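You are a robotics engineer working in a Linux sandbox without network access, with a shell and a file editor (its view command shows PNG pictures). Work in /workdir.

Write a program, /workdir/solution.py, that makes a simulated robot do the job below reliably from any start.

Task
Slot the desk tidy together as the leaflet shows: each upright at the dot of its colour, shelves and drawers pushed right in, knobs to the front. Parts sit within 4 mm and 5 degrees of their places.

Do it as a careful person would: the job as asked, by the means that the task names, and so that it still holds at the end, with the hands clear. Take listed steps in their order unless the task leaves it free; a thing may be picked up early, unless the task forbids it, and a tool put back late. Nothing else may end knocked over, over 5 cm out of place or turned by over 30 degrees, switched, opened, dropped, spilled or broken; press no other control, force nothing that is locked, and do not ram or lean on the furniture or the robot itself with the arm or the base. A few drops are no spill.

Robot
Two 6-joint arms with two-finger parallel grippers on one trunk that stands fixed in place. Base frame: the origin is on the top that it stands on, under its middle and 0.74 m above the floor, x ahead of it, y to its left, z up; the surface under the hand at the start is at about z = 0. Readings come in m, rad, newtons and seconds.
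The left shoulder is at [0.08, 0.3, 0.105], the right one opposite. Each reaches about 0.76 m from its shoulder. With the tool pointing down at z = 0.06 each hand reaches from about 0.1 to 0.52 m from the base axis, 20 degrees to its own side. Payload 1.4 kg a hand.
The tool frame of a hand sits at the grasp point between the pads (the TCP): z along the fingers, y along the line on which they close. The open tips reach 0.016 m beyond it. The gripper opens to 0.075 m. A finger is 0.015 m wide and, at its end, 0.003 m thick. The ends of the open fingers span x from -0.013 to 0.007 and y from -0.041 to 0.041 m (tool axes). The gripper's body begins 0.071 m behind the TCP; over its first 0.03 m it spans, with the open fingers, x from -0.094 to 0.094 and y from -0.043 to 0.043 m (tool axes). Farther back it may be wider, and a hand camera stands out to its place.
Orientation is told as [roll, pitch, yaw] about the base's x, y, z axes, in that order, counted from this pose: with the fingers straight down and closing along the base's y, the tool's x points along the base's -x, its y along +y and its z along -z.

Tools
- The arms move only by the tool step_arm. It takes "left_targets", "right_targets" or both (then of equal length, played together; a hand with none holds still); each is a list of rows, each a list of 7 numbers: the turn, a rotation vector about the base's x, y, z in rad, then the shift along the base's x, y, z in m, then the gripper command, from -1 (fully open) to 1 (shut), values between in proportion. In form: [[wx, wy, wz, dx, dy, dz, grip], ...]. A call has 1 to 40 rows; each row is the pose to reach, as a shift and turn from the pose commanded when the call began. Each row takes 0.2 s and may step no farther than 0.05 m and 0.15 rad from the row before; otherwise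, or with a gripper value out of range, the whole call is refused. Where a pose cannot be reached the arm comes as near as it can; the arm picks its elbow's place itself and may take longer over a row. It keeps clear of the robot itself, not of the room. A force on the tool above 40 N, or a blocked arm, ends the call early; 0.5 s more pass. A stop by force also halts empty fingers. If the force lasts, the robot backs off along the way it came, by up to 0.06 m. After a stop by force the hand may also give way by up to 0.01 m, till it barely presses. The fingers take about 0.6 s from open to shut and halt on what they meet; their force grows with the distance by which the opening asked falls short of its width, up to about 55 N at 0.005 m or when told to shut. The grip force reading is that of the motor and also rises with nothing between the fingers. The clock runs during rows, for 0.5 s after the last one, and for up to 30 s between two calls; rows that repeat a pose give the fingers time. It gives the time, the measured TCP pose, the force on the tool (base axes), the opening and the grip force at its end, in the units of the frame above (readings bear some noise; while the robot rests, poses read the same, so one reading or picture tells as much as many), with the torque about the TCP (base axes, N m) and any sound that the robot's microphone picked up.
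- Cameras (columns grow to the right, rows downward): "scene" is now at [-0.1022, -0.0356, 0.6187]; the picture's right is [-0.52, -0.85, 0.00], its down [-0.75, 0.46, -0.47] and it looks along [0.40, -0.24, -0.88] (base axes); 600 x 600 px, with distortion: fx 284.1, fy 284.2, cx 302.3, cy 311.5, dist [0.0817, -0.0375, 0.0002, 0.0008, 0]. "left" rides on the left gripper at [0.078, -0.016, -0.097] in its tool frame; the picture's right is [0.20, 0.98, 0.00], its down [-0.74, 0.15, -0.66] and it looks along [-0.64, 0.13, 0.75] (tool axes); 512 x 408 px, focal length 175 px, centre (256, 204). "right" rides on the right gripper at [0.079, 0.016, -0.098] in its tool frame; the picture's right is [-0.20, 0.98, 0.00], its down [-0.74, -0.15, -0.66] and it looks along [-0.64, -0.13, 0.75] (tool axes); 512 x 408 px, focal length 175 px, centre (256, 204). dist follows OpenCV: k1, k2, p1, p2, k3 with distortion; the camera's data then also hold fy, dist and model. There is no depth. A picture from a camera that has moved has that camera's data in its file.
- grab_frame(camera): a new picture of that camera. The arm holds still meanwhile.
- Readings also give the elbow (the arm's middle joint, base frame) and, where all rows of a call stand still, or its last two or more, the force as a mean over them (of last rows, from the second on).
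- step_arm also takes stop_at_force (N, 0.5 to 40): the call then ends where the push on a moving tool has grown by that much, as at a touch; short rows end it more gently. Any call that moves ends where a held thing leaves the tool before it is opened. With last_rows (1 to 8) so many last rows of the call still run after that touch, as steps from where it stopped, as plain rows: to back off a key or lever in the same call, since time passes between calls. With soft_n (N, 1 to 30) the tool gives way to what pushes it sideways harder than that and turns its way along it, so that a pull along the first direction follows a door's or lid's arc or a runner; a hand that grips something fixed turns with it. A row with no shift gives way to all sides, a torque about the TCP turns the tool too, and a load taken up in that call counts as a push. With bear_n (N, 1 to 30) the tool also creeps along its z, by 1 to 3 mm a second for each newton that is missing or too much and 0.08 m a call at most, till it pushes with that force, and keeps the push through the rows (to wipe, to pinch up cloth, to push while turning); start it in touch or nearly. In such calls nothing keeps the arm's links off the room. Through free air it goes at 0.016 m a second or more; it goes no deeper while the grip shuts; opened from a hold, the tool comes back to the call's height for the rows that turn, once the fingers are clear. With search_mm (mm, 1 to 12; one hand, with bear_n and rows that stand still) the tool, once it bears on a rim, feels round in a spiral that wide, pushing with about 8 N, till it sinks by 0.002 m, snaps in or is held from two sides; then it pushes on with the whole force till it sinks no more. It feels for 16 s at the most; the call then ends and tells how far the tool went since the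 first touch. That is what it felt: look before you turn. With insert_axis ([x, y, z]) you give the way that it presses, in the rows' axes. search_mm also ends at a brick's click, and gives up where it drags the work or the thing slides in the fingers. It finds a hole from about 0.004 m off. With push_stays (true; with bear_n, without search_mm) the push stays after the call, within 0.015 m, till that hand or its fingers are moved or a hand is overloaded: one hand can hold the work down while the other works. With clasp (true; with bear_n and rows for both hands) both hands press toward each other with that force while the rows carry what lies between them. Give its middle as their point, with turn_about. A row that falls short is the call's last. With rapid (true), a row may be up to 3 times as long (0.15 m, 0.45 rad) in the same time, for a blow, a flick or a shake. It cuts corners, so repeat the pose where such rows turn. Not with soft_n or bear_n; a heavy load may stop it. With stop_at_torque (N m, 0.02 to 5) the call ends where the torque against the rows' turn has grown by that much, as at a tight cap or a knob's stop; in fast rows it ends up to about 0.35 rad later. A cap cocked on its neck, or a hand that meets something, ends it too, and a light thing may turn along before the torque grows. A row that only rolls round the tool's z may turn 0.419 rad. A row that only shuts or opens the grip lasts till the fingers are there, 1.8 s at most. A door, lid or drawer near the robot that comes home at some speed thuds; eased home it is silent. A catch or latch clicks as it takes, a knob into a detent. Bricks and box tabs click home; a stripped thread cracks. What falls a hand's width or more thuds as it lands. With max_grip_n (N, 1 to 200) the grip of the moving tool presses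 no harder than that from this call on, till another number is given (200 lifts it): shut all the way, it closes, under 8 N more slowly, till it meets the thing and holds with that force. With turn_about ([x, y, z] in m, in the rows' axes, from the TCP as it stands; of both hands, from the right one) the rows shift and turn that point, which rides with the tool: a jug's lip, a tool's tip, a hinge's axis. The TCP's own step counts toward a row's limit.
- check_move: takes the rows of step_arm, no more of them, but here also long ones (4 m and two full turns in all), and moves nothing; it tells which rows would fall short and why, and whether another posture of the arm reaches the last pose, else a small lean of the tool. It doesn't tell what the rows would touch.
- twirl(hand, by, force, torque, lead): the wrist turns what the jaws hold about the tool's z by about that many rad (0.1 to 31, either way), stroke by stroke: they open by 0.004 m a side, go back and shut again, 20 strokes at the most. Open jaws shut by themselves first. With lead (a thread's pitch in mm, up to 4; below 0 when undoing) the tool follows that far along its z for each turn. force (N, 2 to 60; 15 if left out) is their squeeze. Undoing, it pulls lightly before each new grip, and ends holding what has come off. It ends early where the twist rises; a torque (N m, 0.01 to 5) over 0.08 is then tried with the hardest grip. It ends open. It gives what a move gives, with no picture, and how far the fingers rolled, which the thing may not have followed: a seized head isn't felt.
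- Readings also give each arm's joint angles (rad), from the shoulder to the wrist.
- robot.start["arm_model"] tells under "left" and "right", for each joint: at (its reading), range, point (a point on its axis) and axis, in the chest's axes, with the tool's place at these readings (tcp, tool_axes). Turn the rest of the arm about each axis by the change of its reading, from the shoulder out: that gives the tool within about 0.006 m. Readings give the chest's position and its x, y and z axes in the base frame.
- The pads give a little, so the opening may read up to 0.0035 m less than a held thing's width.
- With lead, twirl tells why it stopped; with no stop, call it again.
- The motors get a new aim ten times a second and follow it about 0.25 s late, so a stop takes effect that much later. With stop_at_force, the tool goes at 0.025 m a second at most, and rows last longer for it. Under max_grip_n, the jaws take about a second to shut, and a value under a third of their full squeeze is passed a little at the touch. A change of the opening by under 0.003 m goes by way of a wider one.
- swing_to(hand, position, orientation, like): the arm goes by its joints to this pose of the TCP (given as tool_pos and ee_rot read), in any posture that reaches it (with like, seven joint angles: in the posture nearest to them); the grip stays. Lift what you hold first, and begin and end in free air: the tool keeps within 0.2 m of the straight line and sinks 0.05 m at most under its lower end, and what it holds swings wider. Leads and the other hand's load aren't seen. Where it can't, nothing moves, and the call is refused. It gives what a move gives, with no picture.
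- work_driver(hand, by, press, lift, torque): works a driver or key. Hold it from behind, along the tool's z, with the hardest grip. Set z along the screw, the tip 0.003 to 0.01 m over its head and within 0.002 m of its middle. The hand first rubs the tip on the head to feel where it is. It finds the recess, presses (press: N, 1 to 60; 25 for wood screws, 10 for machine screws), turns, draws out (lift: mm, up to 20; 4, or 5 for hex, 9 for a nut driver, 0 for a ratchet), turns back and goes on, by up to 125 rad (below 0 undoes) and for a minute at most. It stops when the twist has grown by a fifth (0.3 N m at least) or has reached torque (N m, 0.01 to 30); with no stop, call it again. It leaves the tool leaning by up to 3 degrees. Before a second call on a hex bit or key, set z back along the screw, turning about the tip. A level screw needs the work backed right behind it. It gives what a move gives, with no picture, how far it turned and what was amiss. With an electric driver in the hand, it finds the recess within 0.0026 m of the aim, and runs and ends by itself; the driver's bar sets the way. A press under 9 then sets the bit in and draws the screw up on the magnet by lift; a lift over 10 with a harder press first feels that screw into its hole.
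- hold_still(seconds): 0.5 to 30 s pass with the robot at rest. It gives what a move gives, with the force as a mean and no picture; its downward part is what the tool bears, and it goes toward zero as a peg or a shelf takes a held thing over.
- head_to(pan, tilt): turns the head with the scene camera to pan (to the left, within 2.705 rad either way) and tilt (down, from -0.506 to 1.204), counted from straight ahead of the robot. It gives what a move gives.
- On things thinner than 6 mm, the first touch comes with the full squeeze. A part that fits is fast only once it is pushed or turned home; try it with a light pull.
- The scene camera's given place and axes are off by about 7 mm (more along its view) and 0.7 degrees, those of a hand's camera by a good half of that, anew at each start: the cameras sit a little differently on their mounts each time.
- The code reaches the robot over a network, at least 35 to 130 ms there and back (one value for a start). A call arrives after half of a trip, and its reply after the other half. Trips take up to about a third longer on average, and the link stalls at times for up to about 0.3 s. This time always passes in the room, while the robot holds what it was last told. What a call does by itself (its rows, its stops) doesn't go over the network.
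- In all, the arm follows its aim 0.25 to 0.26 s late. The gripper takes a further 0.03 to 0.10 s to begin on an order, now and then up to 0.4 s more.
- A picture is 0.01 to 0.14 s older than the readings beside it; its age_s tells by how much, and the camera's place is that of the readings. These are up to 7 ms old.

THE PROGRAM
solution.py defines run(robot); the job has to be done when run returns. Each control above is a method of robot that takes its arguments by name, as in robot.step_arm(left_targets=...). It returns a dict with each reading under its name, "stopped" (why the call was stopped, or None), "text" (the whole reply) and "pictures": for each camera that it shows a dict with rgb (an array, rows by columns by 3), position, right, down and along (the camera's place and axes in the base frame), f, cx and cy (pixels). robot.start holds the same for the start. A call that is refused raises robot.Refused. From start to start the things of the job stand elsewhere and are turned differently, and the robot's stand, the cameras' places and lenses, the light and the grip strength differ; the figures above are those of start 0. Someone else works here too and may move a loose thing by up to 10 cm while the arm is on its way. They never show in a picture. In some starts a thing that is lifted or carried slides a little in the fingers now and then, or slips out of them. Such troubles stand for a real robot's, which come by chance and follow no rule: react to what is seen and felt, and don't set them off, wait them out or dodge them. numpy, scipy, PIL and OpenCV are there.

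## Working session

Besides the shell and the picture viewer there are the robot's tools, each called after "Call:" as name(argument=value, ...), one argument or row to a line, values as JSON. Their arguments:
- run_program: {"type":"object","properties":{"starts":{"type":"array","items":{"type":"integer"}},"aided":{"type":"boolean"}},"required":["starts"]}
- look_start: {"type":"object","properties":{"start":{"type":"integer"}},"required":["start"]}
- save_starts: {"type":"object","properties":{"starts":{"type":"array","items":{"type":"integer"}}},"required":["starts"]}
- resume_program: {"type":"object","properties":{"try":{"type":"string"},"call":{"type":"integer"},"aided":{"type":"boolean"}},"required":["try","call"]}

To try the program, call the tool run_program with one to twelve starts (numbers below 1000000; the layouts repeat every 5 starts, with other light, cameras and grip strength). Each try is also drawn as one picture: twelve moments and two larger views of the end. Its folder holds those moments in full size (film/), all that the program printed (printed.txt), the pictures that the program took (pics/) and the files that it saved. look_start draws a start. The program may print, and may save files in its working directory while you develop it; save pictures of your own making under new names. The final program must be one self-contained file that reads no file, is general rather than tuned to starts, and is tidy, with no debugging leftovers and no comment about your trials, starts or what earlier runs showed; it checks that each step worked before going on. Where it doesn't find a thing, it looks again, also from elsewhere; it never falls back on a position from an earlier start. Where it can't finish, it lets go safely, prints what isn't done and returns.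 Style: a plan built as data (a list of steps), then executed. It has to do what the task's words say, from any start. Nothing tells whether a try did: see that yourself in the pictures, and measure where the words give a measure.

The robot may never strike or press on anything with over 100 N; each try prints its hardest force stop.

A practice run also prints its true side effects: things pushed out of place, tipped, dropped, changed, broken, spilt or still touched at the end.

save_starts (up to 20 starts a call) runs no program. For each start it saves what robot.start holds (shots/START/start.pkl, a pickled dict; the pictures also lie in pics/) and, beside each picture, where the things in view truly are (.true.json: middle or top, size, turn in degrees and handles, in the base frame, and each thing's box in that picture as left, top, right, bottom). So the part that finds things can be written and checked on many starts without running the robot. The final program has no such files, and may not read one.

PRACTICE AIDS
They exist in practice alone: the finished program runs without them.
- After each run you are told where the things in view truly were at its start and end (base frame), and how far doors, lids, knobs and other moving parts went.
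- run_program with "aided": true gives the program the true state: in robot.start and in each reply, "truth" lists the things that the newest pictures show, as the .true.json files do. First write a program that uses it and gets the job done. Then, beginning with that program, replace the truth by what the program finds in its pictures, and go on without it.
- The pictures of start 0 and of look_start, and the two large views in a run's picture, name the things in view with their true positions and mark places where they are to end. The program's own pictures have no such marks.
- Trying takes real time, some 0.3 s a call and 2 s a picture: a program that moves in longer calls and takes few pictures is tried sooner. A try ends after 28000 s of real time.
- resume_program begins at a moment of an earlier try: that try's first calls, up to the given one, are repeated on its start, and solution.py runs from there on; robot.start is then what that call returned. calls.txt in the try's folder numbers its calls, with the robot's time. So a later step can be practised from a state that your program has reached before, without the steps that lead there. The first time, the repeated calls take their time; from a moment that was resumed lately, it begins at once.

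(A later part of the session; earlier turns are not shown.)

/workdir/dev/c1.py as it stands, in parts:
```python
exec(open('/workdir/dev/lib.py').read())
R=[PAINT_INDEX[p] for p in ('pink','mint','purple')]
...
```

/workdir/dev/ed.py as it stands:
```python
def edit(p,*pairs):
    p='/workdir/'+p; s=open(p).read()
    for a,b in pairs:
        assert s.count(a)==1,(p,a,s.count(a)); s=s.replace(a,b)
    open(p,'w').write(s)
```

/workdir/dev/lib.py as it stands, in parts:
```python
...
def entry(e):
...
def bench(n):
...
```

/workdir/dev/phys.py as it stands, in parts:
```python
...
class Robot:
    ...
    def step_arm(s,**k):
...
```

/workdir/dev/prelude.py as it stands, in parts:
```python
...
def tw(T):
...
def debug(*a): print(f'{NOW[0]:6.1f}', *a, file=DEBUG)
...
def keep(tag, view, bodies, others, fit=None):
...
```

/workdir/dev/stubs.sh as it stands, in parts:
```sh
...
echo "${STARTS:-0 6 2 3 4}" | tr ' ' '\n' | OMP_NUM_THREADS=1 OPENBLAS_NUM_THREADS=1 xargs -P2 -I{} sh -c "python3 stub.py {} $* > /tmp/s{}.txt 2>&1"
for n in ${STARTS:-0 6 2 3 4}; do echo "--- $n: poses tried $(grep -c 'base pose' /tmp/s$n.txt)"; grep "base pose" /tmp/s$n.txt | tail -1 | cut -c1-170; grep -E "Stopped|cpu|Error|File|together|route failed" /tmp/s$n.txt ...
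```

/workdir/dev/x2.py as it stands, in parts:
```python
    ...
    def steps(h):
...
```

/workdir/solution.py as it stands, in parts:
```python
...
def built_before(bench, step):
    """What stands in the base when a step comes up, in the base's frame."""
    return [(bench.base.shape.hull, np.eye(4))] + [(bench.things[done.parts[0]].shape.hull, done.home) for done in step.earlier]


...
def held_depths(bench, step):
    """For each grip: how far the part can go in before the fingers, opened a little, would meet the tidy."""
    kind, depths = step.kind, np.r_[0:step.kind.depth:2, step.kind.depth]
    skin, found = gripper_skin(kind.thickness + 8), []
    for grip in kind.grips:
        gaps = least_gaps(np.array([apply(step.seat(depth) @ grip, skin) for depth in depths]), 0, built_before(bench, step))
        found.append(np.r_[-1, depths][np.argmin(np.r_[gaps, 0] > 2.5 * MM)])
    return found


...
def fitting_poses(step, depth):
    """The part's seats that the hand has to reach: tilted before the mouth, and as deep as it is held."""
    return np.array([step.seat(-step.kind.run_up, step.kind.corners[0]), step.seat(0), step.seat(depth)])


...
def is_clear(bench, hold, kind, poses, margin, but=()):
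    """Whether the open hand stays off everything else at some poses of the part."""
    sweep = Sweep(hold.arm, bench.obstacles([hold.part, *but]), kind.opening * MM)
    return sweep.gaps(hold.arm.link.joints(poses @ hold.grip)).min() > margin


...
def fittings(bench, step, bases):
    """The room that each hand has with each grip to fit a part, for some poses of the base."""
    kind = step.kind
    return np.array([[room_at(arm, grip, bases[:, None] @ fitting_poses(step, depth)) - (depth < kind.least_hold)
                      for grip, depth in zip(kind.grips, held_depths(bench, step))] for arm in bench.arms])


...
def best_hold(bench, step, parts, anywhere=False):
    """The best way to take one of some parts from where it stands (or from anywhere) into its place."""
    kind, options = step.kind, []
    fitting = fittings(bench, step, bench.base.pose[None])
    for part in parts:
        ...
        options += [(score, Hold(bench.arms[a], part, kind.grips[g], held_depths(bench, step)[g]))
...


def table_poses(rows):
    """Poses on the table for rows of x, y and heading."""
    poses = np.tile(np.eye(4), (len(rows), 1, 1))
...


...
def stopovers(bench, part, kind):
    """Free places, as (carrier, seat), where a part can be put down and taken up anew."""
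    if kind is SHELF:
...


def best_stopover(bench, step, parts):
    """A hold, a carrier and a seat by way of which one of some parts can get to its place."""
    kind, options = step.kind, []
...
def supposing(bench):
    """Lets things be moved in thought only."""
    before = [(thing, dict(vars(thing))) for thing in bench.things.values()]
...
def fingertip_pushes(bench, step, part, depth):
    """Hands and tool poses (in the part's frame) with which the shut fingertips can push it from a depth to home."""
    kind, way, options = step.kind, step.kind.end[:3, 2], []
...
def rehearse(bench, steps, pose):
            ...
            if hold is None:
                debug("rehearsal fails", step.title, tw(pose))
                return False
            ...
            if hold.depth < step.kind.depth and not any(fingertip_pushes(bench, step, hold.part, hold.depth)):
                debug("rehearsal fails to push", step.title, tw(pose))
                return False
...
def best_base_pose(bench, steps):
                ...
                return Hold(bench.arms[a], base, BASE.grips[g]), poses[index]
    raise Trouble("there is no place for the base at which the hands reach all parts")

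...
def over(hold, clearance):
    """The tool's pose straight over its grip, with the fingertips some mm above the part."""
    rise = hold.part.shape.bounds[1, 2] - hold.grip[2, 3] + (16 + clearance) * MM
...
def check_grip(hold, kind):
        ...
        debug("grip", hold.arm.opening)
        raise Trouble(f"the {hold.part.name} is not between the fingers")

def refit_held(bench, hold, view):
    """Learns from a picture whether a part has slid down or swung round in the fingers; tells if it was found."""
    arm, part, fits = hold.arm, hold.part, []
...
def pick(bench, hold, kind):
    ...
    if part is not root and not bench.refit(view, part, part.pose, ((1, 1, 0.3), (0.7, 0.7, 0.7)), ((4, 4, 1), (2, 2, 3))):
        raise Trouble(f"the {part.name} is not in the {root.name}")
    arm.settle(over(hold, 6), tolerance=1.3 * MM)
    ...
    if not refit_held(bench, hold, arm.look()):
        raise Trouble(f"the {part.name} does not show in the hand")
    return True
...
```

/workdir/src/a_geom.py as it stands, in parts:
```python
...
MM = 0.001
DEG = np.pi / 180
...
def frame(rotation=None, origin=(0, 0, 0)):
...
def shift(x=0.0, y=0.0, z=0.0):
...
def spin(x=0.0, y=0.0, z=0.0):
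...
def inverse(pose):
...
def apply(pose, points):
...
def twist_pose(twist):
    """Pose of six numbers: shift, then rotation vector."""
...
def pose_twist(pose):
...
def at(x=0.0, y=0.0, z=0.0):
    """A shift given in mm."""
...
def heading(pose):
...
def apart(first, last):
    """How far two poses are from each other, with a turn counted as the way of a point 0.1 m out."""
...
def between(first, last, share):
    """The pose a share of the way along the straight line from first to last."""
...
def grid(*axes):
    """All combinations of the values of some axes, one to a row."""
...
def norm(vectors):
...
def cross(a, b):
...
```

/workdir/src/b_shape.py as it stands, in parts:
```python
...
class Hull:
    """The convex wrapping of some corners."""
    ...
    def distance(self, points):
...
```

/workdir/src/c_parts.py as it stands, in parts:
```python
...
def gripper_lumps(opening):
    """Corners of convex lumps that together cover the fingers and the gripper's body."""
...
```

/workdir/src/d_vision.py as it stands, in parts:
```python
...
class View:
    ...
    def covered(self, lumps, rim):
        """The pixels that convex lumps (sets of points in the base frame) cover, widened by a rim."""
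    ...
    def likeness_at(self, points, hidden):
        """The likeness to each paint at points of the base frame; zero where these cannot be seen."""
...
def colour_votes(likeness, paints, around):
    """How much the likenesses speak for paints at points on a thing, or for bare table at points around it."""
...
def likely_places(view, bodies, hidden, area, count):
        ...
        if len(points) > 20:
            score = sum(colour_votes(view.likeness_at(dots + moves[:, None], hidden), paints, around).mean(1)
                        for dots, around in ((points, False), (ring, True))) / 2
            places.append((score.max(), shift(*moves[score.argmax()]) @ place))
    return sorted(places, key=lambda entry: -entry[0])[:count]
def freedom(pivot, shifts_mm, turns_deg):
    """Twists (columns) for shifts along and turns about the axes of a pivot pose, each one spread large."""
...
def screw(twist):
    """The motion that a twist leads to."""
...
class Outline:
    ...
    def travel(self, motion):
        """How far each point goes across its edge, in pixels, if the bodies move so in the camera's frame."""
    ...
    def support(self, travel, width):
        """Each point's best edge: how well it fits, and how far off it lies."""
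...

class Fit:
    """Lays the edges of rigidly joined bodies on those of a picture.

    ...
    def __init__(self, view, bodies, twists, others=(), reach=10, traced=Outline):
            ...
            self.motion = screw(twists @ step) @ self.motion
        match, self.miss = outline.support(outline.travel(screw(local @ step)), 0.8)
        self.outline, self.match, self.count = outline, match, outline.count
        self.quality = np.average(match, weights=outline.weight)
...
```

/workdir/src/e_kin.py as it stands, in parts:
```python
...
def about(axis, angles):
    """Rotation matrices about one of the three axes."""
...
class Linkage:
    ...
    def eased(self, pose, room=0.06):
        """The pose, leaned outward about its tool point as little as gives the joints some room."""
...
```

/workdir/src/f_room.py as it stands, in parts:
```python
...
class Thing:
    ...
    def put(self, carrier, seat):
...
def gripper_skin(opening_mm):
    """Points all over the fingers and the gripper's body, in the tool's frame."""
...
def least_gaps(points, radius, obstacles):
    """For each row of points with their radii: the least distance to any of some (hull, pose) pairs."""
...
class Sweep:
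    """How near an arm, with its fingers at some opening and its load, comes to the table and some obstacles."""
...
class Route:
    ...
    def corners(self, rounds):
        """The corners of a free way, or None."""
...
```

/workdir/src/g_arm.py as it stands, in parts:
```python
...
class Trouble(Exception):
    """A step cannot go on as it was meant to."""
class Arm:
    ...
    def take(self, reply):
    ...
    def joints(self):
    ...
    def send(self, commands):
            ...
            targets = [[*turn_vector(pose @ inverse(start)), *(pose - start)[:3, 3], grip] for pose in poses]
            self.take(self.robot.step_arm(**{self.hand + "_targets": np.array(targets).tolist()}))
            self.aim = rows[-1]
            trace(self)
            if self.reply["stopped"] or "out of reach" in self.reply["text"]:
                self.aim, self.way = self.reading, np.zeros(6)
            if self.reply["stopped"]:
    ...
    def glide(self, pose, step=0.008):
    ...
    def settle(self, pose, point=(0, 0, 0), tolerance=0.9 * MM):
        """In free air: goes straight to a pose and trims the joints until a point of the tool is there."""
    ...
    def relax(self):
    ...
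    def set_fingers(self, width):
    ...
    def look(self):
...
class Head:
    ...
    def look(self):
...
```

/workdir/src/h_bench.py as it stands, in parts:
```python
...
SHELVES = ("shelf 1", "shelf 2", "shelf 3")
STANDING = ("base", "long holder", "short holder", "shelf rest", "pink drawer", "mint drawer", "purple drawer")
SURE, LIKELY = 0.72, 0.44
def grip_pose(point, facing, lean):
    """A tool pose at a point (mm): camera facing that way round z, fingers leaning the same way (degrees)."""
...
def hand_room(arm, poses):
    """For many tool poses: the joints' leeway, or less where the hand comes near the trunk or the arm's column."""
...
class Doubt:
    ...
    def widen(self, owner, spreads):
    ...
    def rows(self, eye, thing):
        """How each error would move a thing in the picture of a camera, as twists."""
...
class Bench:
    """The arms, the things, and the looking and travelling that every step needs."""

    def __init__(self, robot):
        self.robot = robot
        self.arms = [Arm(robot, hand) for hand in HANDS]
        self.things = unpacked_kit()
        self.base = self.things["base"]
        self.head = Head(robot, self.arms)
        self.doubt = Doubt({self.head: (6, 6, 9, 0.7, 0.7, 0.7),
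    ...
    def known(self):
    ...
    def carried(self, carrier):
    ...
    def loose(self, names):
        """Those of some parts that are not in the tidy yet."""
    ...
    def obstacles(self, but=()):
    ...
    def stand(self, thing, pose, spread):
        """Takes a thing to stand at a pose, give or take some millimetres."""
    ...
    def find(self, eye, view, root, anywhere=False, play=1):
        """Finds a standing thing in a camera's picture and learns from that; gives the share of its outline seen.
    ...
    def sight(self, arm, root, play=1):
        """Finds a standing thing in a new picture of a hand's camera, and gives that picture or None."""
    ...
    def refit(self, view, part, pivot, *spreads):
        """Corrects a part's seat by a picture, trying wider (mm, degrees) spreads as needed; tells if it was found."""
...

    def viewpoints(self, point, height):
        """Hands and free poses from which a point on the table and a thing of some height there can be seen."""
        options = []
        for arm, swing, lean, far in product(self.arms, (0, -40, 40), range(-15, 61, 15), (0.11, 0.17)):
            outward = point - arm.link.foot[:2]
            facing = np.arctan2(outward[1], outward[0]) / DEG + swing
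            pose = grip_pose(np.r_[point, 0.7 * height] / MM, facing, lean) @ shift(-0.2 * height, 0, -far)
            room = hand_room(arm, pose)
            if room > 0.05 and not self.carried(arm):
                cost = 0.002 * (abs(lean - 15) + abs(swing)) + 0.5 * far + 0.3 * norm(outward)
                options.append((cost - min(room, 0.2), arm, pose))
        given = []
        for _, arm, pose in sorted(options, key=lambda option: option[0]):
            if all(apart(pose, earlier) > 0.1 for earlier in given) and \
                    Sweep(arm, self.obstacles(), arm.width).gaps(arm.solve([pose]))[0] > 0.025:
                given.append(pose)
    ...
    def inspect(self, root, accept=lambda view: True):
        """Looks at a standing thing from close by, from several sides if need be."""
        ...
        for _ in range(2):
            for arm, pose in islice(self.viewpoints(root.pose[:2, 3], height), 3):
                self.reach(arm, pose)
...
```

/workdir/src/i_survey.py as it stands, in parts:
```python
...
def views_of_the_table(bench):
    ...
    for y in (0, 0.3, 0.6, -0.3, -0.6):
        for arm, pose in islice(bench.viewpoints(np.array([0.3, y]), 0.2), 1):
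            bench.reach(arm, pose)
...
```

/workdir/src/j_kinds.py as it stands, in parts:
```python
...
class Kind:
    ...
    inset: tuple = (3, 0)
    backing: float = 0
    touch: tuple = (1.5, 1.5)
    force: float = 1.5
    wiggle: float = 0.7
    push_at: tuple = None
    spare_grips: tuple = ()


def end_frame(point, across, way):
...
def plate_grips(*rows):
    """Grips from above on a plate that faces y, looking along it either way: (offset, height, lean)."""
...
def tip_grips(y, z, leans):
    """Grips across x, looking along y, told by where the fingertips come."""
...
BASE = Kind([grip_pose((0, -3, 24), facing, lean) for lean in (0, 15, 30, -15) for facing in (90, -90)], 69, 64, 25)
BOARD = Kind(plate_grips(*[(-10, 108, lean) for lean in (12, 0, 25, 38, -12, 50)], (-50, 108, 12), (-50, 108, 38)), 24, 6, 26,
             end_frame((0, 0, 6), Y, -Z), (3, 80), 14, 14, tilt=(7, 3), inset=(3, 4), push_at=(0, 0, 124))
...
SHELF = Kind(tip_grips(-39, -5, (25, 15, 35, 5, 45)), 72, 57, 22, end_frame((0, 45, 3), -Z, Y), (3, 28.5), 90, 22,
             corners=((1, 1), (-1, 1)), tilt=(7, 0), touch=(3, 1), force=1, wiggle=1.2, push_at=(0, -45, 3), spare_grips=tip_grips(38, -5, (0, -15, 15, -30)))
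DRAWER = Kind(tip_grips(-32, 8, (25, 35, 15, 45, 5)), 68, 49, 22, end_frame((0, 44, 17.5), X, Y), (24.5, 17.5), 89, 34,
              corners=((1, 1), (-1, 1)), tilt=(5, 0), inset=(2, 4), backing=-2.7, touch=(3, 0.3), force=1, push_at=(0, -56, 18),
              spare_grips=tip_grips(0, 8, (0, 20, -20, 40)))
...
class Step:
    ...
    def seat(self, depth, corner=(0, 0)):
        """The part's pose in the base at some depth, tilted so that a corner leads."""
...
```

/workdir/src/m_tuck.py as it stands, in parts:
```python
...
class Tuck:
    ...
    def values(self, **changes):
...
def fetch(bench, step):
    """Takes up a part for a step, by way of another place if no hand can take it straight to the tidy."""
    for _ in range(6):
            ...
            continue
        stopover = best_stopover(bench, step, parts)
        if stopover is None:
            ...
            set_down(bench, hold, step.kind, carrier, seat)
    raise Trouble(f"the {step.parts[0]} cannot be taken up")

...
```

```bash
cd /workdir; cp -r src /tmp/src_016; cd dev; cat ed.py; cat > /tmp/e1.py <<'EOF'
import sys; sys.path.insert(0,'/workdir/dev')
from ed import edit
import os; os.chdir('/workdir')
edit('src/d_vision.py',
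('''            score = sum(colour_votes(view.likeness_at(dots + moves[:, None], hidden), paints, around).mean(1)
                        for dots, around in ((points, False), (ring, True))) / 2
''','''            own, bare = (colour_votes(view.likeness_at(dots + moves[:, None], hidden), paints, around).mean(1)
                         for dots, around in ((points, False), (ring, True)))
            score = np.minimum((own + bare) / 2, 1.5 * own)
'''),
('''class Fit:
''','''class ShadedOutline(Outline):
    """The outline of a part in the tidy, where shadows may turn light and dark round."""

    def expected_contrast(self, scene, eye):
        contrast = super().expected_contrast(scene, eye)
        return contrast - 0.5 * contrast.mean(1, keepdims=True)


class Fit:
'''),
('''        match, self.miss = outline.support(outline.travel(screw(local @ step)), 0.8)
''','''        match, _ = outline.support(outline.travel(screw(local @ step)), 0.8)
'''))
edit('src/g_arm.py',
('''            self.take(self.robot.step_arm(**{self.hand + "_targets": np.array(targets).tolist()}))
''','''            try:
                self.take(self.robot.step_arm(**{self.hand + "_targets": np.array(targets).tolist()}))
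            except self.robot.Refused as refusal:
                raise Trouble(f"the {self.hand} arm refuses a move") from refusal
'''))
edit('src/h_bench.py',
('''    """The arms, the things, and the looking and travelling that every step needs."""
''','''    """The arms, the things, and the looking and travelling that every step needs.

    hold is the hold on the part that is being carried, if any; fitted tells which part each step has put in.
    """
'''),
('''        self.base = self.things["base"]
''','''        self.base, self.hold, self.fitted = self.things["base"], None, {}
'''),
('''    def viewpoints(self, point, height):
        """Hands and free poses from which a point on the table and a thing of some height there can be seen."""
        options = []
        for arm, swing, lean, far in product(self.arms, (0, -40, 40), range(-15, 61, 15), (0.11, 0.17)):
            outward = point - arm.link.foot[:2]
            facing = np.arctan2(outward[1], outward[0]) / DEG + swing
            pose = grip_pose(np.r_[point, 0.7 * height] / MM, facing, lean) @ shift(-0.2 * height, 0, -far)
            room = hand_room(arm, pose)
            if room > 0.05 and not self.carried(arm):
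                cost = 0.002 * (abs(lean - 15) + abs(swing)) + 0.5 * far + 0.3 * norm(outward)
                options.append((cost - min(room, 0.2), arm, pose))
        given = []
        for _, arm, pose in sorted(options, key=lambda option: option[0]):
            if all(apart(pose, earlier) > 0.1 for earlier in given) and \\
''','''    def viewpoints(self, point, size=0.0, facing=None, best_lean=15):
        """Hands and free poses, the best first, from which a thing of some size at a point can be seen."""
        options = []
        for arm, swing, lean, far in product(self.arms, range(-40, 41, 20), range(-15, 61, 15), (0.07, 0.11, 0.17)):
            outward = (point - arm.link.foot)[:2]
            ahead = np.arctan2(outward[1], outward[0]) if facing is None else facing
            pose = grip_pose(point / MM, ahead / DEG + swing, lean) @ shift(-0.2 * size, 0, -far)
            room = hand_room(arm, pose)
            if room > 0.05 and not self.carried(arm):
                cost = 0.003 * abs(lean - best_lean) + 0.002 * abs(swing) + 0.6 * abs(far - 0.1) + 0.3 * norm(outward)
                options.append((cost - min(room, 0.15), arm, pose))
        given = []
        for _, arm, pose in sorted(options, key=lambda option: option[0]):
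            if all(apart(pose, earlier) > 0.08 for earlier in given) and \\
'''),
('''self.viewpoints(root.pose[:2, 3], height), 3)''','''self.viewpoints(apply(root.pose, 0.7 * height * Z), height), 3)'''))
edit('src/i_survey.py',
('''bench.viewpoints(np.array([0.3, y]), 0.2)''','''bench.viewpoints(np.array([0.3, y, 0.14]), 0.2)'''))
edit('src/j_kinds.py',
('''    backing: float = 0
''','''    backing: float = 0
    weigh: float = 0
'''),
('''    spare_grips: tuple = ()
''','''    spare_grips: tuple = ()
    table_rise: float = 0
'''),
('''plate_grips(*[(-10, 108, lean) for lean in (12, 0, 25, 38, -12, 50)], (-50, 108, 12), (-50, 108, 38))''',
 '''plate_grips(*[(-10, 92, lean) for lean in (12, 0, 25)], *[(-10, 108, lean) for lean in (38, -12, 50)],
                         (-50, 92, 12), (-50, 108, 38))'''),
('''spare_grips=tip_grips(38, -5, (0, -15, 15, -30)))''','''spare_grips=tip_grips(38, -5, (0, -15, 15, -30)), table_rise=7)'''),
('''tilt=(5, 0), inset=(2, 4), backing=-2.7, touch=(3, 0.3)''','''tilt=(5, 5), inset=(2, 5), weigh=1.5, touch=(3, 0.3)'''))
EOF
python3 /tmp/e1.py
cd /workdir; cat > src/k_choose.py <<'EOF'
# ---------------------------------------------------------------- choosing hands, grips and places

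AMPLE, ENOUGH, SCANT = 0.02, 0.0, -0.04
FARTHEST = 0.45


@dataclass(eq=False)
class Hold:
    """A hand and its grip on a part, and how deep the part can be held in its slot.

    Once the part is taken, origin is the carrier and seat that it came from, and first_seat its pose in the hand.
    """

    arm: Arm
    part: Thing
    kind: Kind
    grip: np.ndarray
    depth: float = 0
    origin: tuple = None
    first_seat: np.ndarray = None

    @property
    def is_firm(self):
        return abs(self.arm.opening / MM - self.kind.thickness + 0.7) < 2.5


def built_before(bench, step):
    """What stands in the base when a step comes up, in the base's frame."""
    return [(bench.base.shape.hull, np.eye(4))] + [(bench.things[done.parts[0]].shape.hull, done.home) for done in step.earlier]


@cache
def held_depths(bench, step):
    """For each grip: how far the part can go in before the fingers, opened a little, would meet the tidy."""
    kind, depths = step.kind, np.r_[0:step.kind.depth:2, step.kind.depth]
    skin, found = gripper_skin(kind.thickness + 8), []
    for grip in kind.grips:
        gaps = least_gaps(np.array([apply(step.seat(depth) @ grip, skin) for depth in depths]), 0, built_before(bench, step))
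        found.append(np.r_[-1, depths][np.argmin(np.r_[gaps, 0] > 2.5 * MM)])
    return found


def standing_poses(pose, kind):
    """The part's poses that the hand has to reach exactly to take it up or put it down."""
    return np.stack([pose, at(z=kind.lift / 2) @ pose], axis=-3)


def fitting_poses(step, depth):
    """The part's seats that the hand has to reach: tilted before the mouth, and as deep as it is held."""
    return np.array([step.seat(-step.kind.run_up, step.kind.corners[0]), step.seat(0), step.seat(depth)])


def room_at(arm, grip, poses):
    return hand_room(arm, poses @ grip).min(-1)


def is_clear(bench, hold, poses, margin, but=()):
    """Whether the open hand stays off everything else at some poses of the part."""
    sweep = Sweep(hold.arm, bench.obstacles([hold.part, *but]), hold.kind.opening * MM)
    return sweep.gaps(hold.arm.link.joints(poses @ hold.grip)).min() > margin


def takings(bench, part, kind, grips, but=()):
    """The room that each hand has with each grip to take a part from where it stands; -1 where it cannot."""
    poses, rooms = standing_poses(part.pose, kind), np.full((2, len(grips)), -1.0)
    for (a, arm), (g, grip) in product(enumerate(bench.arms), enumerate(grips)):
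        room = room_at(arm, grip, poses)
        if room > SCANT and is_clear(bench, Hold(arm, part, kind, grip), poses, MM, but):
            rooms[a, g] = room
    return rooms


def fittings(bench, step, bases):
    """The room that each hand has with each grip to fit a part, for some poses of the base."""
    kind = step.kind
    return np.array([[room_at(arm, grip, bases[:, None] @ fitting_poses(step, depth)) - (depth < kind.least_hold)
                      for grip, depth in zip(kind.grips, held_depths(bench, step))] for arm in bench.arms])


def merit(taking, fitting):
    """How good each hand and grip is (first two axes): its least room, counted less for later grips."""
    rank = np.arange(fitting.shape[1])[:, None] / fitting.shape[1]
    room = np.minimum(np.minimum(taking[..., None], fitting) + 0.02, 0.25)
    return np.minimum(room, room * (1 - 0.3 * rank))


def best_hold(bench, step, parts, least, anywhere=False):
    """The best way to take one of some parts from where it stands (or from anywhere) into its place."""
    kind, options = step.kind, []
    fitting = fittings(bench, step, bench.base.pose[None])
    for part in parts:
        taking = np.ones(fitting.shape[:2]) if anywhere else takings(bench, part, kind, kind.grips)
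        options += [(score, Hold(bench.arms[a], part, kind, kind.grips[g], held_depths(bench, step)[g]))
                    for (a, g, _), score in np.ndenumerate(merit(taking, fitting)) if score > least]
    for score, hold in sorted(options, key=lambda option: -option[0]):
        if is_clear(bench, hold, bench.base.pose @ fitting_poses(step, hold.depth)[:2], 4 * MM):
            debug("hold", step.title, hold.part.name, hold.arm.hand, [g is hold.grip for g in kind.grips].index(True), hold.depth, round(score, 2))
            return hold
    return None


def table_poses(rows):
    """Poses on the table for rows of x, y and heading."""
    poses = np.tile(np.eye(4), (len(rows), 1, 1))
    poses[:, :3, :3], poses[:, :2, 3] = about(2, rows[:, 2]), rows[:, :2]
    return poses


def gaps_round(bench, poses, points, but):
    """How far some points of a thing would stay from all else and from the table's back, for each of some poses."""
    placed = points @ poses[:, :3, :3].transpose(0, 2, 1) + poses[:, None, :3, 3]
    return np.minimum(least_gaps(placed, 0, bench.obstacles(but)), FARTHEST + 0.01 - placed[..., 0].max(1))


WORKING_AREA = Hull(np.r_[grid((-111, 111), (-58, 58), (0, 20)), grid((-105, 105), [-150], (25, 60))] * MM)


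def stopovers(bench, part, kind):
    """Free places, as (carrier, seat), where a part can be put down and taken up anew."""
    if kind is SHELF:
        places = [(bench.things["shelf rest"], at(x, 0, 14)) for x in (-88, 0, 88)]
        places += [(bench.things[name], at(x, y, 20)) for name, y in (("long holder", -33), ("short holder", -28))
                   for x in (-45, 0, 45)]
        return [(carrier, seat) for carrier, seat in places
                if gaps_round(bench, (carrier.pose @ seat)[None], part.shape.hull.dots(0.01), [part, carrier])[0] > 0.015]
    if kind is DRAWER:
        poses = table_poses(grid(np.arange(0.15, 0.42, 0.02), np.arange(-0.6, 0.6, 0.02), np.arange(-135, -44, 22.5) * DEG))
        poses = poses[gaps_round(bench, poses, part.shape.hull.dots(0.02), [part]) > 0.025]
        return [(None, pose) for pose in poses[WORKING_AREA.distance(apply(inverse(bench.base.pose), poses[:, :3, 3])) > 0.07]]
    return []


def best_stopover(bench, step, parts, least):
    """A hold, a carrier and a seat by way of which one of some parts can get to its place."""
    kind, options = step.kind, []
    fitting = fittings(bench, step, bench.base.pose[None])
    for part in parts:
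        places = stopovers(bench, part, kind)
        if not places:
            continue
        grips = [at(z=kind.table_rise * (part.carrier is None)) @ grip for grip in (*kind.grips, *kind.spare_grips)]
        poses = np.array([seat if carrier is None else carrier.pose @ seat for carrier, seat in places])
        there = np.array([[room_at(arm, grip, standing_poses(poses, kind)) for grip in grips] for arm in bench.arms])
        onward = np.minimum(there[:, :len(kind.grips)] - 0.02, fitting + 0.02).max((0, 1))
        score = np.minimum(np.minimum(takings(bench, part, kind, grips)[..., None] + 0.02, there), onward).clip(max=0.25)
        score = np.minimum(score, score * (1 - 0.5 * norm(poses[:, :3, 3] - part.pose[:3, 3])))
        options += [(score[a, g, p], Hold(bench.arms[a], part, kind, grips[g]), places[p], poses[p])
                    for a, g, p in np.argwhere(score > least)]
    for score, hold, place, pose in sorted(options, key=lambda option: -option[0])[:60]:
        with supposing(bench):
            hold.part.put(*place)
            if is_clear(bench, hold, standing_poses(pose, kind), MM) and best_hold(bench, step, [hold.part], least):
                debug("stopover", hold.part.name, hold.arm.hand, round(score, 2), tw(pose))
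                return hold, place
    return None


def best_move(bench, step, least):
    """The next move for a step: a hold, and the place of a stopover or None if the part can go straight in."""
    parts = bench.loose(step.parts)
    hold = best_hold(bench, step, parts, least)
    return (hold, None) if hold else best_stopover(bench, step, parts, least)


@contextmanager
def supposing(bench):
    """Lets things be moved in thought only."""
    before = [(thing, dict(vars(thing))) for thing in bench.things.values()]
    try:
        yield
    finally:
        for thing, state in before:
            vars(thing).update(state)


def fingertip_pushes(bench, step, part, depth, least):
    """Hands and tool poses (in the part's frame) with which the shut fingertips can push it from a depth to home."""
    kind, way, options = step.kind, step.kind.end[:3, 2], []
    seats = np.array([step.seat(depth - 12), step.seat((depth + kind.depth) / 2), step.seat(kind.depth + 1)])
    for facing, lean, roll in product(range(0, 360, 30), range(0, 61, 10), (0, 45, -45, 90, -90)):
        tool = grip_pose(kind.push_at - 5 * Z * kind.slides_level, facing, lean) @ spin(z=roll * DEG) @ at(z=-16)
        tip = apply(tool, grid((-6, 6), (-3, 3), [16]) * MM)
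        tool = shift(*way * (np.dot(kind.push_at, way) * MM - (tip @ way).max())) @ tool
        for arm in bench.arms:
            room = room_at(arm, tool, bench.base.pose @ seats)
            if room > least + 0.04:
                options.append((min(room, 0.2) + 0.15 * tool[:3, 2] @ way - 0.0004 * abs(roll), arm, tool))
    for score, arm, tool in sorted(options, key=lambda option: -option[0]):
        shank = gripper_skin(0)[gripper_skin(0)[:, 2] < 0]
        if part.shape.hull.distance(apply(tool, shank)).min() > -MM and \
                Sweep(arm, bench.obstacles([part]), 0).gaps(arm.link.joints(bench.base.pose @ seats @ tool)).min() > 2 * MM:
            debug("push", arm.hand, round(score, 2), tool[:3, 2], tool[:3, 0])
            yield arm, tool


def rehearse(bench, pose, least):
    """Whether all parts could be fitted with the base at a pose, the hands having some least room."""
    with supposing(bench):
        bench.base.put(None, pose)
        for step in FITTINGS:
            hold, stopover = best_move(bench, step, least) or (None, None)
            if stopover:
                hold = best_hold(bench, step, [hold.part], least, anywhere=True)
            if hold is None:
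                debug("rehearsal fails", step.title, tw(pose))
                return False
            hold.part.put(bench.base, step.home)
            if hold.depth < step.kind.depth and not any(fingertip_pushes(bench, step, hold.part, hold.depth, least)):
                debug("rehearsal fails to push", step.title, tw(pose))
                return False
    return True


def step_scores(bench, poses):
    """For each step and each of some poses of the base: roughly how much room the hands would have."""
    scores, gone = [], [bench.base]
    for step in FITTINGS:
        kind, fitting, parts = step.kind, fittings(bench, step, poses), bench.loose(step.parts)
        taking = np.array([takings(bench, part, kind, [*kind.grips, *kind.spare_grips], gone) for part in parts])
        score = merit(taking[..., :len(kind.grips)].max(0), fitting).max((0, 1))
        if kind.spare_grips:
            share = np.where(taking.max(2).min(0) > 0, 0.6, 0.35)
            score = np.maximum(score, (share[:, None] * fitting.max(1).clip(max=0.3)).max(0) - 0.02)
        scores.append(score)
        gone += parts
    return np.array(scores)


def best_base_pose(bench):
    """A hold on the base and a free pose for it at which the hands have most room for all steps."""
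    base, now = bench.base, bench.base.pose
    poses = table_poses(grid(np.arange(0.22, 0.4, 0.015), now[1, 3] + np.arange(-0.3, 0.3, 0.015), np.arange(-150, -22, 7.5) * DEG))
    gaps = gaps_round(bench, poses, WORKING_AREA.dots(0.02), [base])
    poses, gaps = poses[gaps > 0.01], gaps[gaps > 0.01]
    putting = np.array([[room_at(arm, grip, standing_poses(poses, BASE)) for grip in BASE.grips] for arm in bench.arms])
    carrying = merit(takings(bench, base, BASE, BASE.grips), putting).reshape(2 * len(BASE.grips), len(poses))
    scores = step_scores(bench, poses)
    total = scores.min(0) + 0.3 * scores.mean(0) + np.minimum(gaps, 0.03)
    total -= 0.2 * np.array([apart(now, pose) for pose in poses]) + (carrying.max(0) < 0.02)
    total -= 0.05 * (poses[:, :3, 0] @ now[:3, 0] < np.cos(27 * DEG))
    best = []
    for index in np.argsort(-total)[:400]:
        if len(best) < 10 and total[index] > -0.1 and all(apart(poses[index], poses[other]) > 0.025 for other in best):
            best.append(index)
    for least, index in product((AMPLE, ENOUGH), best):
        debug("base pose", tw(poses[index]), round(total[index], 3), round(gaps[index], 3), scores[:, index])
        if rehearse(bench, poses[index], least):
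            a, g = divmod(carrying[:, index].argmax(), len(BASE.grips))
            return Hold(bench.arms[a], base, BASE, BASE.grips[g]), poses[index]
    raise Trouble("there is no place for the base at which the hands reach all parts")


EOF
cat > src/l_handle.py <<'EOF'
# ---------------------------------------------------------------- taking up and putting down

SEATED = ((1, 1, 0.3), (0.7, 0.7, 0.7)), ((4, 4, 1), (2, 2, 3))


def over(hold, clearance):
    """The tool's pose straight over its grip, with the fingertips some mm above the part."""
    rise = hold.part.shape.bounds[1, 2] - hold.grip[2, 3] + (16 + clearance) * MM
    return hold.arm.link.eased(shift(z=rise) @ hold.part.pose @ hold.grip)


def check_grip(hold):
    if not hold.is_firm:
        debug("grip", hold.arm.opening)
        raise Trouble(f"the {hold.part.name} is not between the fingers")


def refit_held(bench, hold, view):
    """Learns from a picture whether a part has slid down or swung round in the fingers; tells if it was found."""
    arm, part, fits = hold.arm, hold.part, []
    near_finger = [0, 1, 2] if arm.hand == "left" else [3, 4, 5]
    view.blind = view.covered(apply(arm.pose, gripper_lumps(arm.opening)[near_finger + [6, 7]]), 1)
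    others = [thing.body for thing in bench.known() if thing is not part]
    taken, closing = arm.pose @ hold.first_seat, arm.pose[:3, 1]
    pads = frame(np.c_[cross(closing, taken[:3, 2]), closing, taken[:3, 2]], apply(arm.pose, 8 * MM * Z))
    for start, shifts, turns, reach in ((part.pose, (0.6, 0.4, 0.6), (0.5, 0.4, 0.5), 4),
                                        (taken @ at(z=-3), (2, 0.4, 5), (0.5, 3, 0.5), 24),
                                        (taken @ at(z=-5), (3, 0.5, 9), (0.7, 10, 0.7), 44)):
        fit = Fit(view, [(part.shape, start)], freedom(pads, shifts, turns), others, reach, HeldOutline)
        fits.append((fit.quality - 0.02 * len(fits) ** 2, fit.motion @ start))
        debug("  held", part.name, round(fit.quality, 2), fit.count, tw(inverse(pads) @ fits[-1][1] @ inverse(taken) @ pads))
        keep("held", view, [(part.shape, start)], others, fit)
        if len(fits) > 1 and max(quality for quality, _ in fits) > 0.62:
            break
    quality, pose = max(fits, key=lambda entry: entry[0])
    if quality > 0.35:
        part.seat = inverse(arm.pose) @ pose
    return quality > 0.35


def close_in(bench, hold):
    """Brings the open hand over a part; tells False if that is no longer where the hold was chosen for."""
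    arm, part, root, expected = hold.arm, hold.part, hold.part.root, hold.part.pose
    arm.set_fingers(hold.kind.opening * MM)
    bench.reach(arm, over(hold, 35))
    if not bench.sight(arm, root):
        bench.inspect(root)
        return False
    if apart(expected, part.pose) > 0.025:
        return False
    arm.glide(over(hold, 8))
    view = bench.sight(arm, root)
    if not view or apart(expected, part.pose) > 0.03:
        return False
    if part is not root and not bench.refit(view, part, *SEATED):
        raise Trouble(f"the {part.name} is not in the {root.name}")
    arm.settle(over(hold, 6), tolerance=1.3 * MM)
    return True


def pick(bench, hold):
    """Takes a part up; tells False, with nothing touched, if it has been moved meanwhile."""
    arm, part, root = hold.arm, hold.part, hold.part.root
    if not close_in(bench, hold):
        return False
    arm.glide(part.pose @ hold.grip, 0.005)
    arm.set_fingers(0)
    astray = pose_twist(inverse(arm.pose) @ part.pose @ hold.grip)
    debug("gripped", part.name, tw(twist_pose(astray)), arm.opening)
    hold.origin, hold.first_seat = (part.carrier, part.seat), twist_pose(astray * (1, 0, 1, 0, 1, 0)) @ inverse(hold.grip)
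    part.put(arm, hold.first_seat)
    bench.hold = hold
    check_grip(hold)
    lifted = at(z=hold.kind.lift) @ arm.pose
    arm.glide(between(arm.pose, lifted, 0.6), 0.004)
    arm.settle(arm.link.eased(lifted, 0), tolerance=4 * MM)
    bench.doubt.widen(root, (1, 1, 0.3))
    check_grip(hold)
    if not refit_held(bench, hold, arm.look()):
        raise Trouble(f"the {part.name} does not show in the hand")
    return True


def release(bench, carrier, seat):
    """Opens the fingers round the held part, which now sits in a carrier or on the table, and lifts them clear."""
    hold, bench.hold = bench.hold, None
    arm, part = hold.arm, hold.part
    arm.relax()
    if carrier is None:
        bench.stand(part, seat, 4)
    else:
        part.put(carrier, seat)
    arm.set_fingers(min(hold.kind.thickness + 10, hold.kind.opening) * MM)
    top = apply(part.pose, part.shape.hull.corners)[:, 2].max()
    arm.glide(arm.link.eased(shift(z=max(top + 26 * MM - arm.pose[2, 3], 0)) @ arm.pose), 0.006)


def set_down(bench, carrier, seat):
    """Puts the held part down in a carrier or on the table, feeling round a little if it stays up."""
    hold = bench.hold
    arm, part = hold.arm, hold.part

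    def tool(x=0, y=0, z=0):
        return at(x, y, z) @ (seat if carrier is None else carrier.pose @ seat) @ inverse(part.seat)

    bench.reach(arm, tool(z=hold.kind.lift))
    check_grip(hold)
    view = arm.look()
    if carrier is not None:
        bench.find(arm, view, carrier)
    refit_held(bench, hold, view)
    for x, y in ((0, 0), (1, 1), (-1, -1), (1, -1), (-1, 1)):
        arm.settle(arm.link.eased(tool(x, y, hold.kind.lift - 5)), tolerance=2 * MM)
        arm.glide(tool(x, y, -4), 0.003)
        if (arm.pose - tool())[2, 3] < 9 * MM:
            break
    release(bench, carrier, seat)
    bench.sight(arm, part.root)


def place_base(bench, step):
    """Carries the base to where the hands have room for all steps."""
    for _ in range(4):
        hold, pose = best_base_pose(bench)
        if pick(bench, hold):
            set_down(bench, None, pose)
            if rehearse(bench, bench.base.pose, SCANT / 2):
                return
    raise Trouble("the base cannot be brought within reach")


def fetch(bench, step):
    """Takes up a part for a step, by way of another place if no hand can take it straight to the tidy."""
    for _ in range(8):
        hold, stopover = best_move(bench, step, ENOUGH) or best_move(bench, step, SCANT) or (None, None)
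        if hold is None:
            raise Trouble(f"no hand can bring the {step.parts[0]} to its place")
        if pick(bench, hold):
            if stopover is None:
                return
            set_down(bench, *stopover)
    raise Trouble(f"the {step.parts[0]} cannot be taken up")


EOF
```

```text
def edit(p,*pairs):
    p='/workdir/'+p; s=open(p).read()
    for a,b in pairs:
        assert s.count(a)==1,(p,a,s.count(a)); s=s.replace(a,b)
    open(p,'w').write(s)
```

```bash
cd /workdir; wc -l src/*.py; diff -rq src /tmp/src_016; tail -25 src/l_handle.py; grep -n "weigh\b\|weigh=\|table_rise\|slides_level" src/*.py
```

```text
   104 src/a_geom.py
   194 src/b_shape.py
    93 src/c_parts.py
   307 src/d_vision.py
    83 src/e_kin.py
   169 src/f_room.py
   196 src/g_arm.py
   269 src/h_bench.py
    56 src/i_survey.py
    92 src/j_kinds.py
   252 src/k_choose.py
   144 src/l_handle.py
   226 src/m_tuck.py
    32 src/n_run.py
  2217 total
Files src/d_vision.py and /tmp/src_016/d_vision.py differ
Files src/g_arm.py and /tmp/src_016/g_arm.py differ
Files src/h_bench.py and /tmp/src_016/h_bench.py differ
Files src/i_survey.py and /tmp/src_016/i_survey.py differ
Files src/j_kinds.py and /tmp/src_016/j_kinds.py differ
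Files src/k_choose.py and /tmp/src_016/k_choose.py differ
Files src/l_handle.py and /tmp/src_016/l_handle.py differ

def place_base(bench, step):
    """Carries the base to where the hands have room for all steps."""
    for _ in range(4):
        hold, pose = best_base_pose(bench)
        if pick(bench, hold):
            set_down(bench, None, pose)
            if rehearse(bench, bench.base.pose, SCANT / 2):
                return
    raise Trouble("the base cannot be brought within reach")


def fetch(bench, step):
    """Takes up a part for a step, by way of another place if no hand can take it straight to the tidy."""
    for _ in range(8):
        hold, stopover = best_move(bench, step, ENOUGH) or best_move(bench, step, SCANT) or (None, None)
        if hold is None:
            raise Trouble(f"no hand can bring the {step.parts[0]} to its place")
        if pick(bench, hold):
            if stopover is None:
                return
            set_down(bench, *stopover)
    raise Trouble(f"the {step.parts[0]} cannot be taken up")


src/j_kinds.py:25:    weigh: float = 0
src/j_kinds.py:31:    table_rise: float = 0
src/j_kinds.py:61:             corners=((1, 1), (-1, 1)), tilt=(7, 0), touch=(3, 1), force=1, wiggle=1.2, push_at=(0, -45, 3), spare_grips=tip_grips(38, -5, (0, -15, 15, -30)), table_rise=7)
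src/j_kinds.py:63:              corners=((1, 1), (-1, 1)), tilt=(5, 5), inset=(2, 5), weigh=1.5, touch=(3, 0.3), force=1, push_at=(0, -56, 18),
src/k_choose.py:141:        grips = [at(z=kind.table_rise * (part.carrier is None)) @ grip for grip in (*kind.grips, *kind.spare_grips)]
src/k_choose.py:181:        tool = grip_pose(kind.push_at - 5 * Z * kind.slides_level, facing, lean) @ spin(z=roll * DEG) @ at(z=-16)
```

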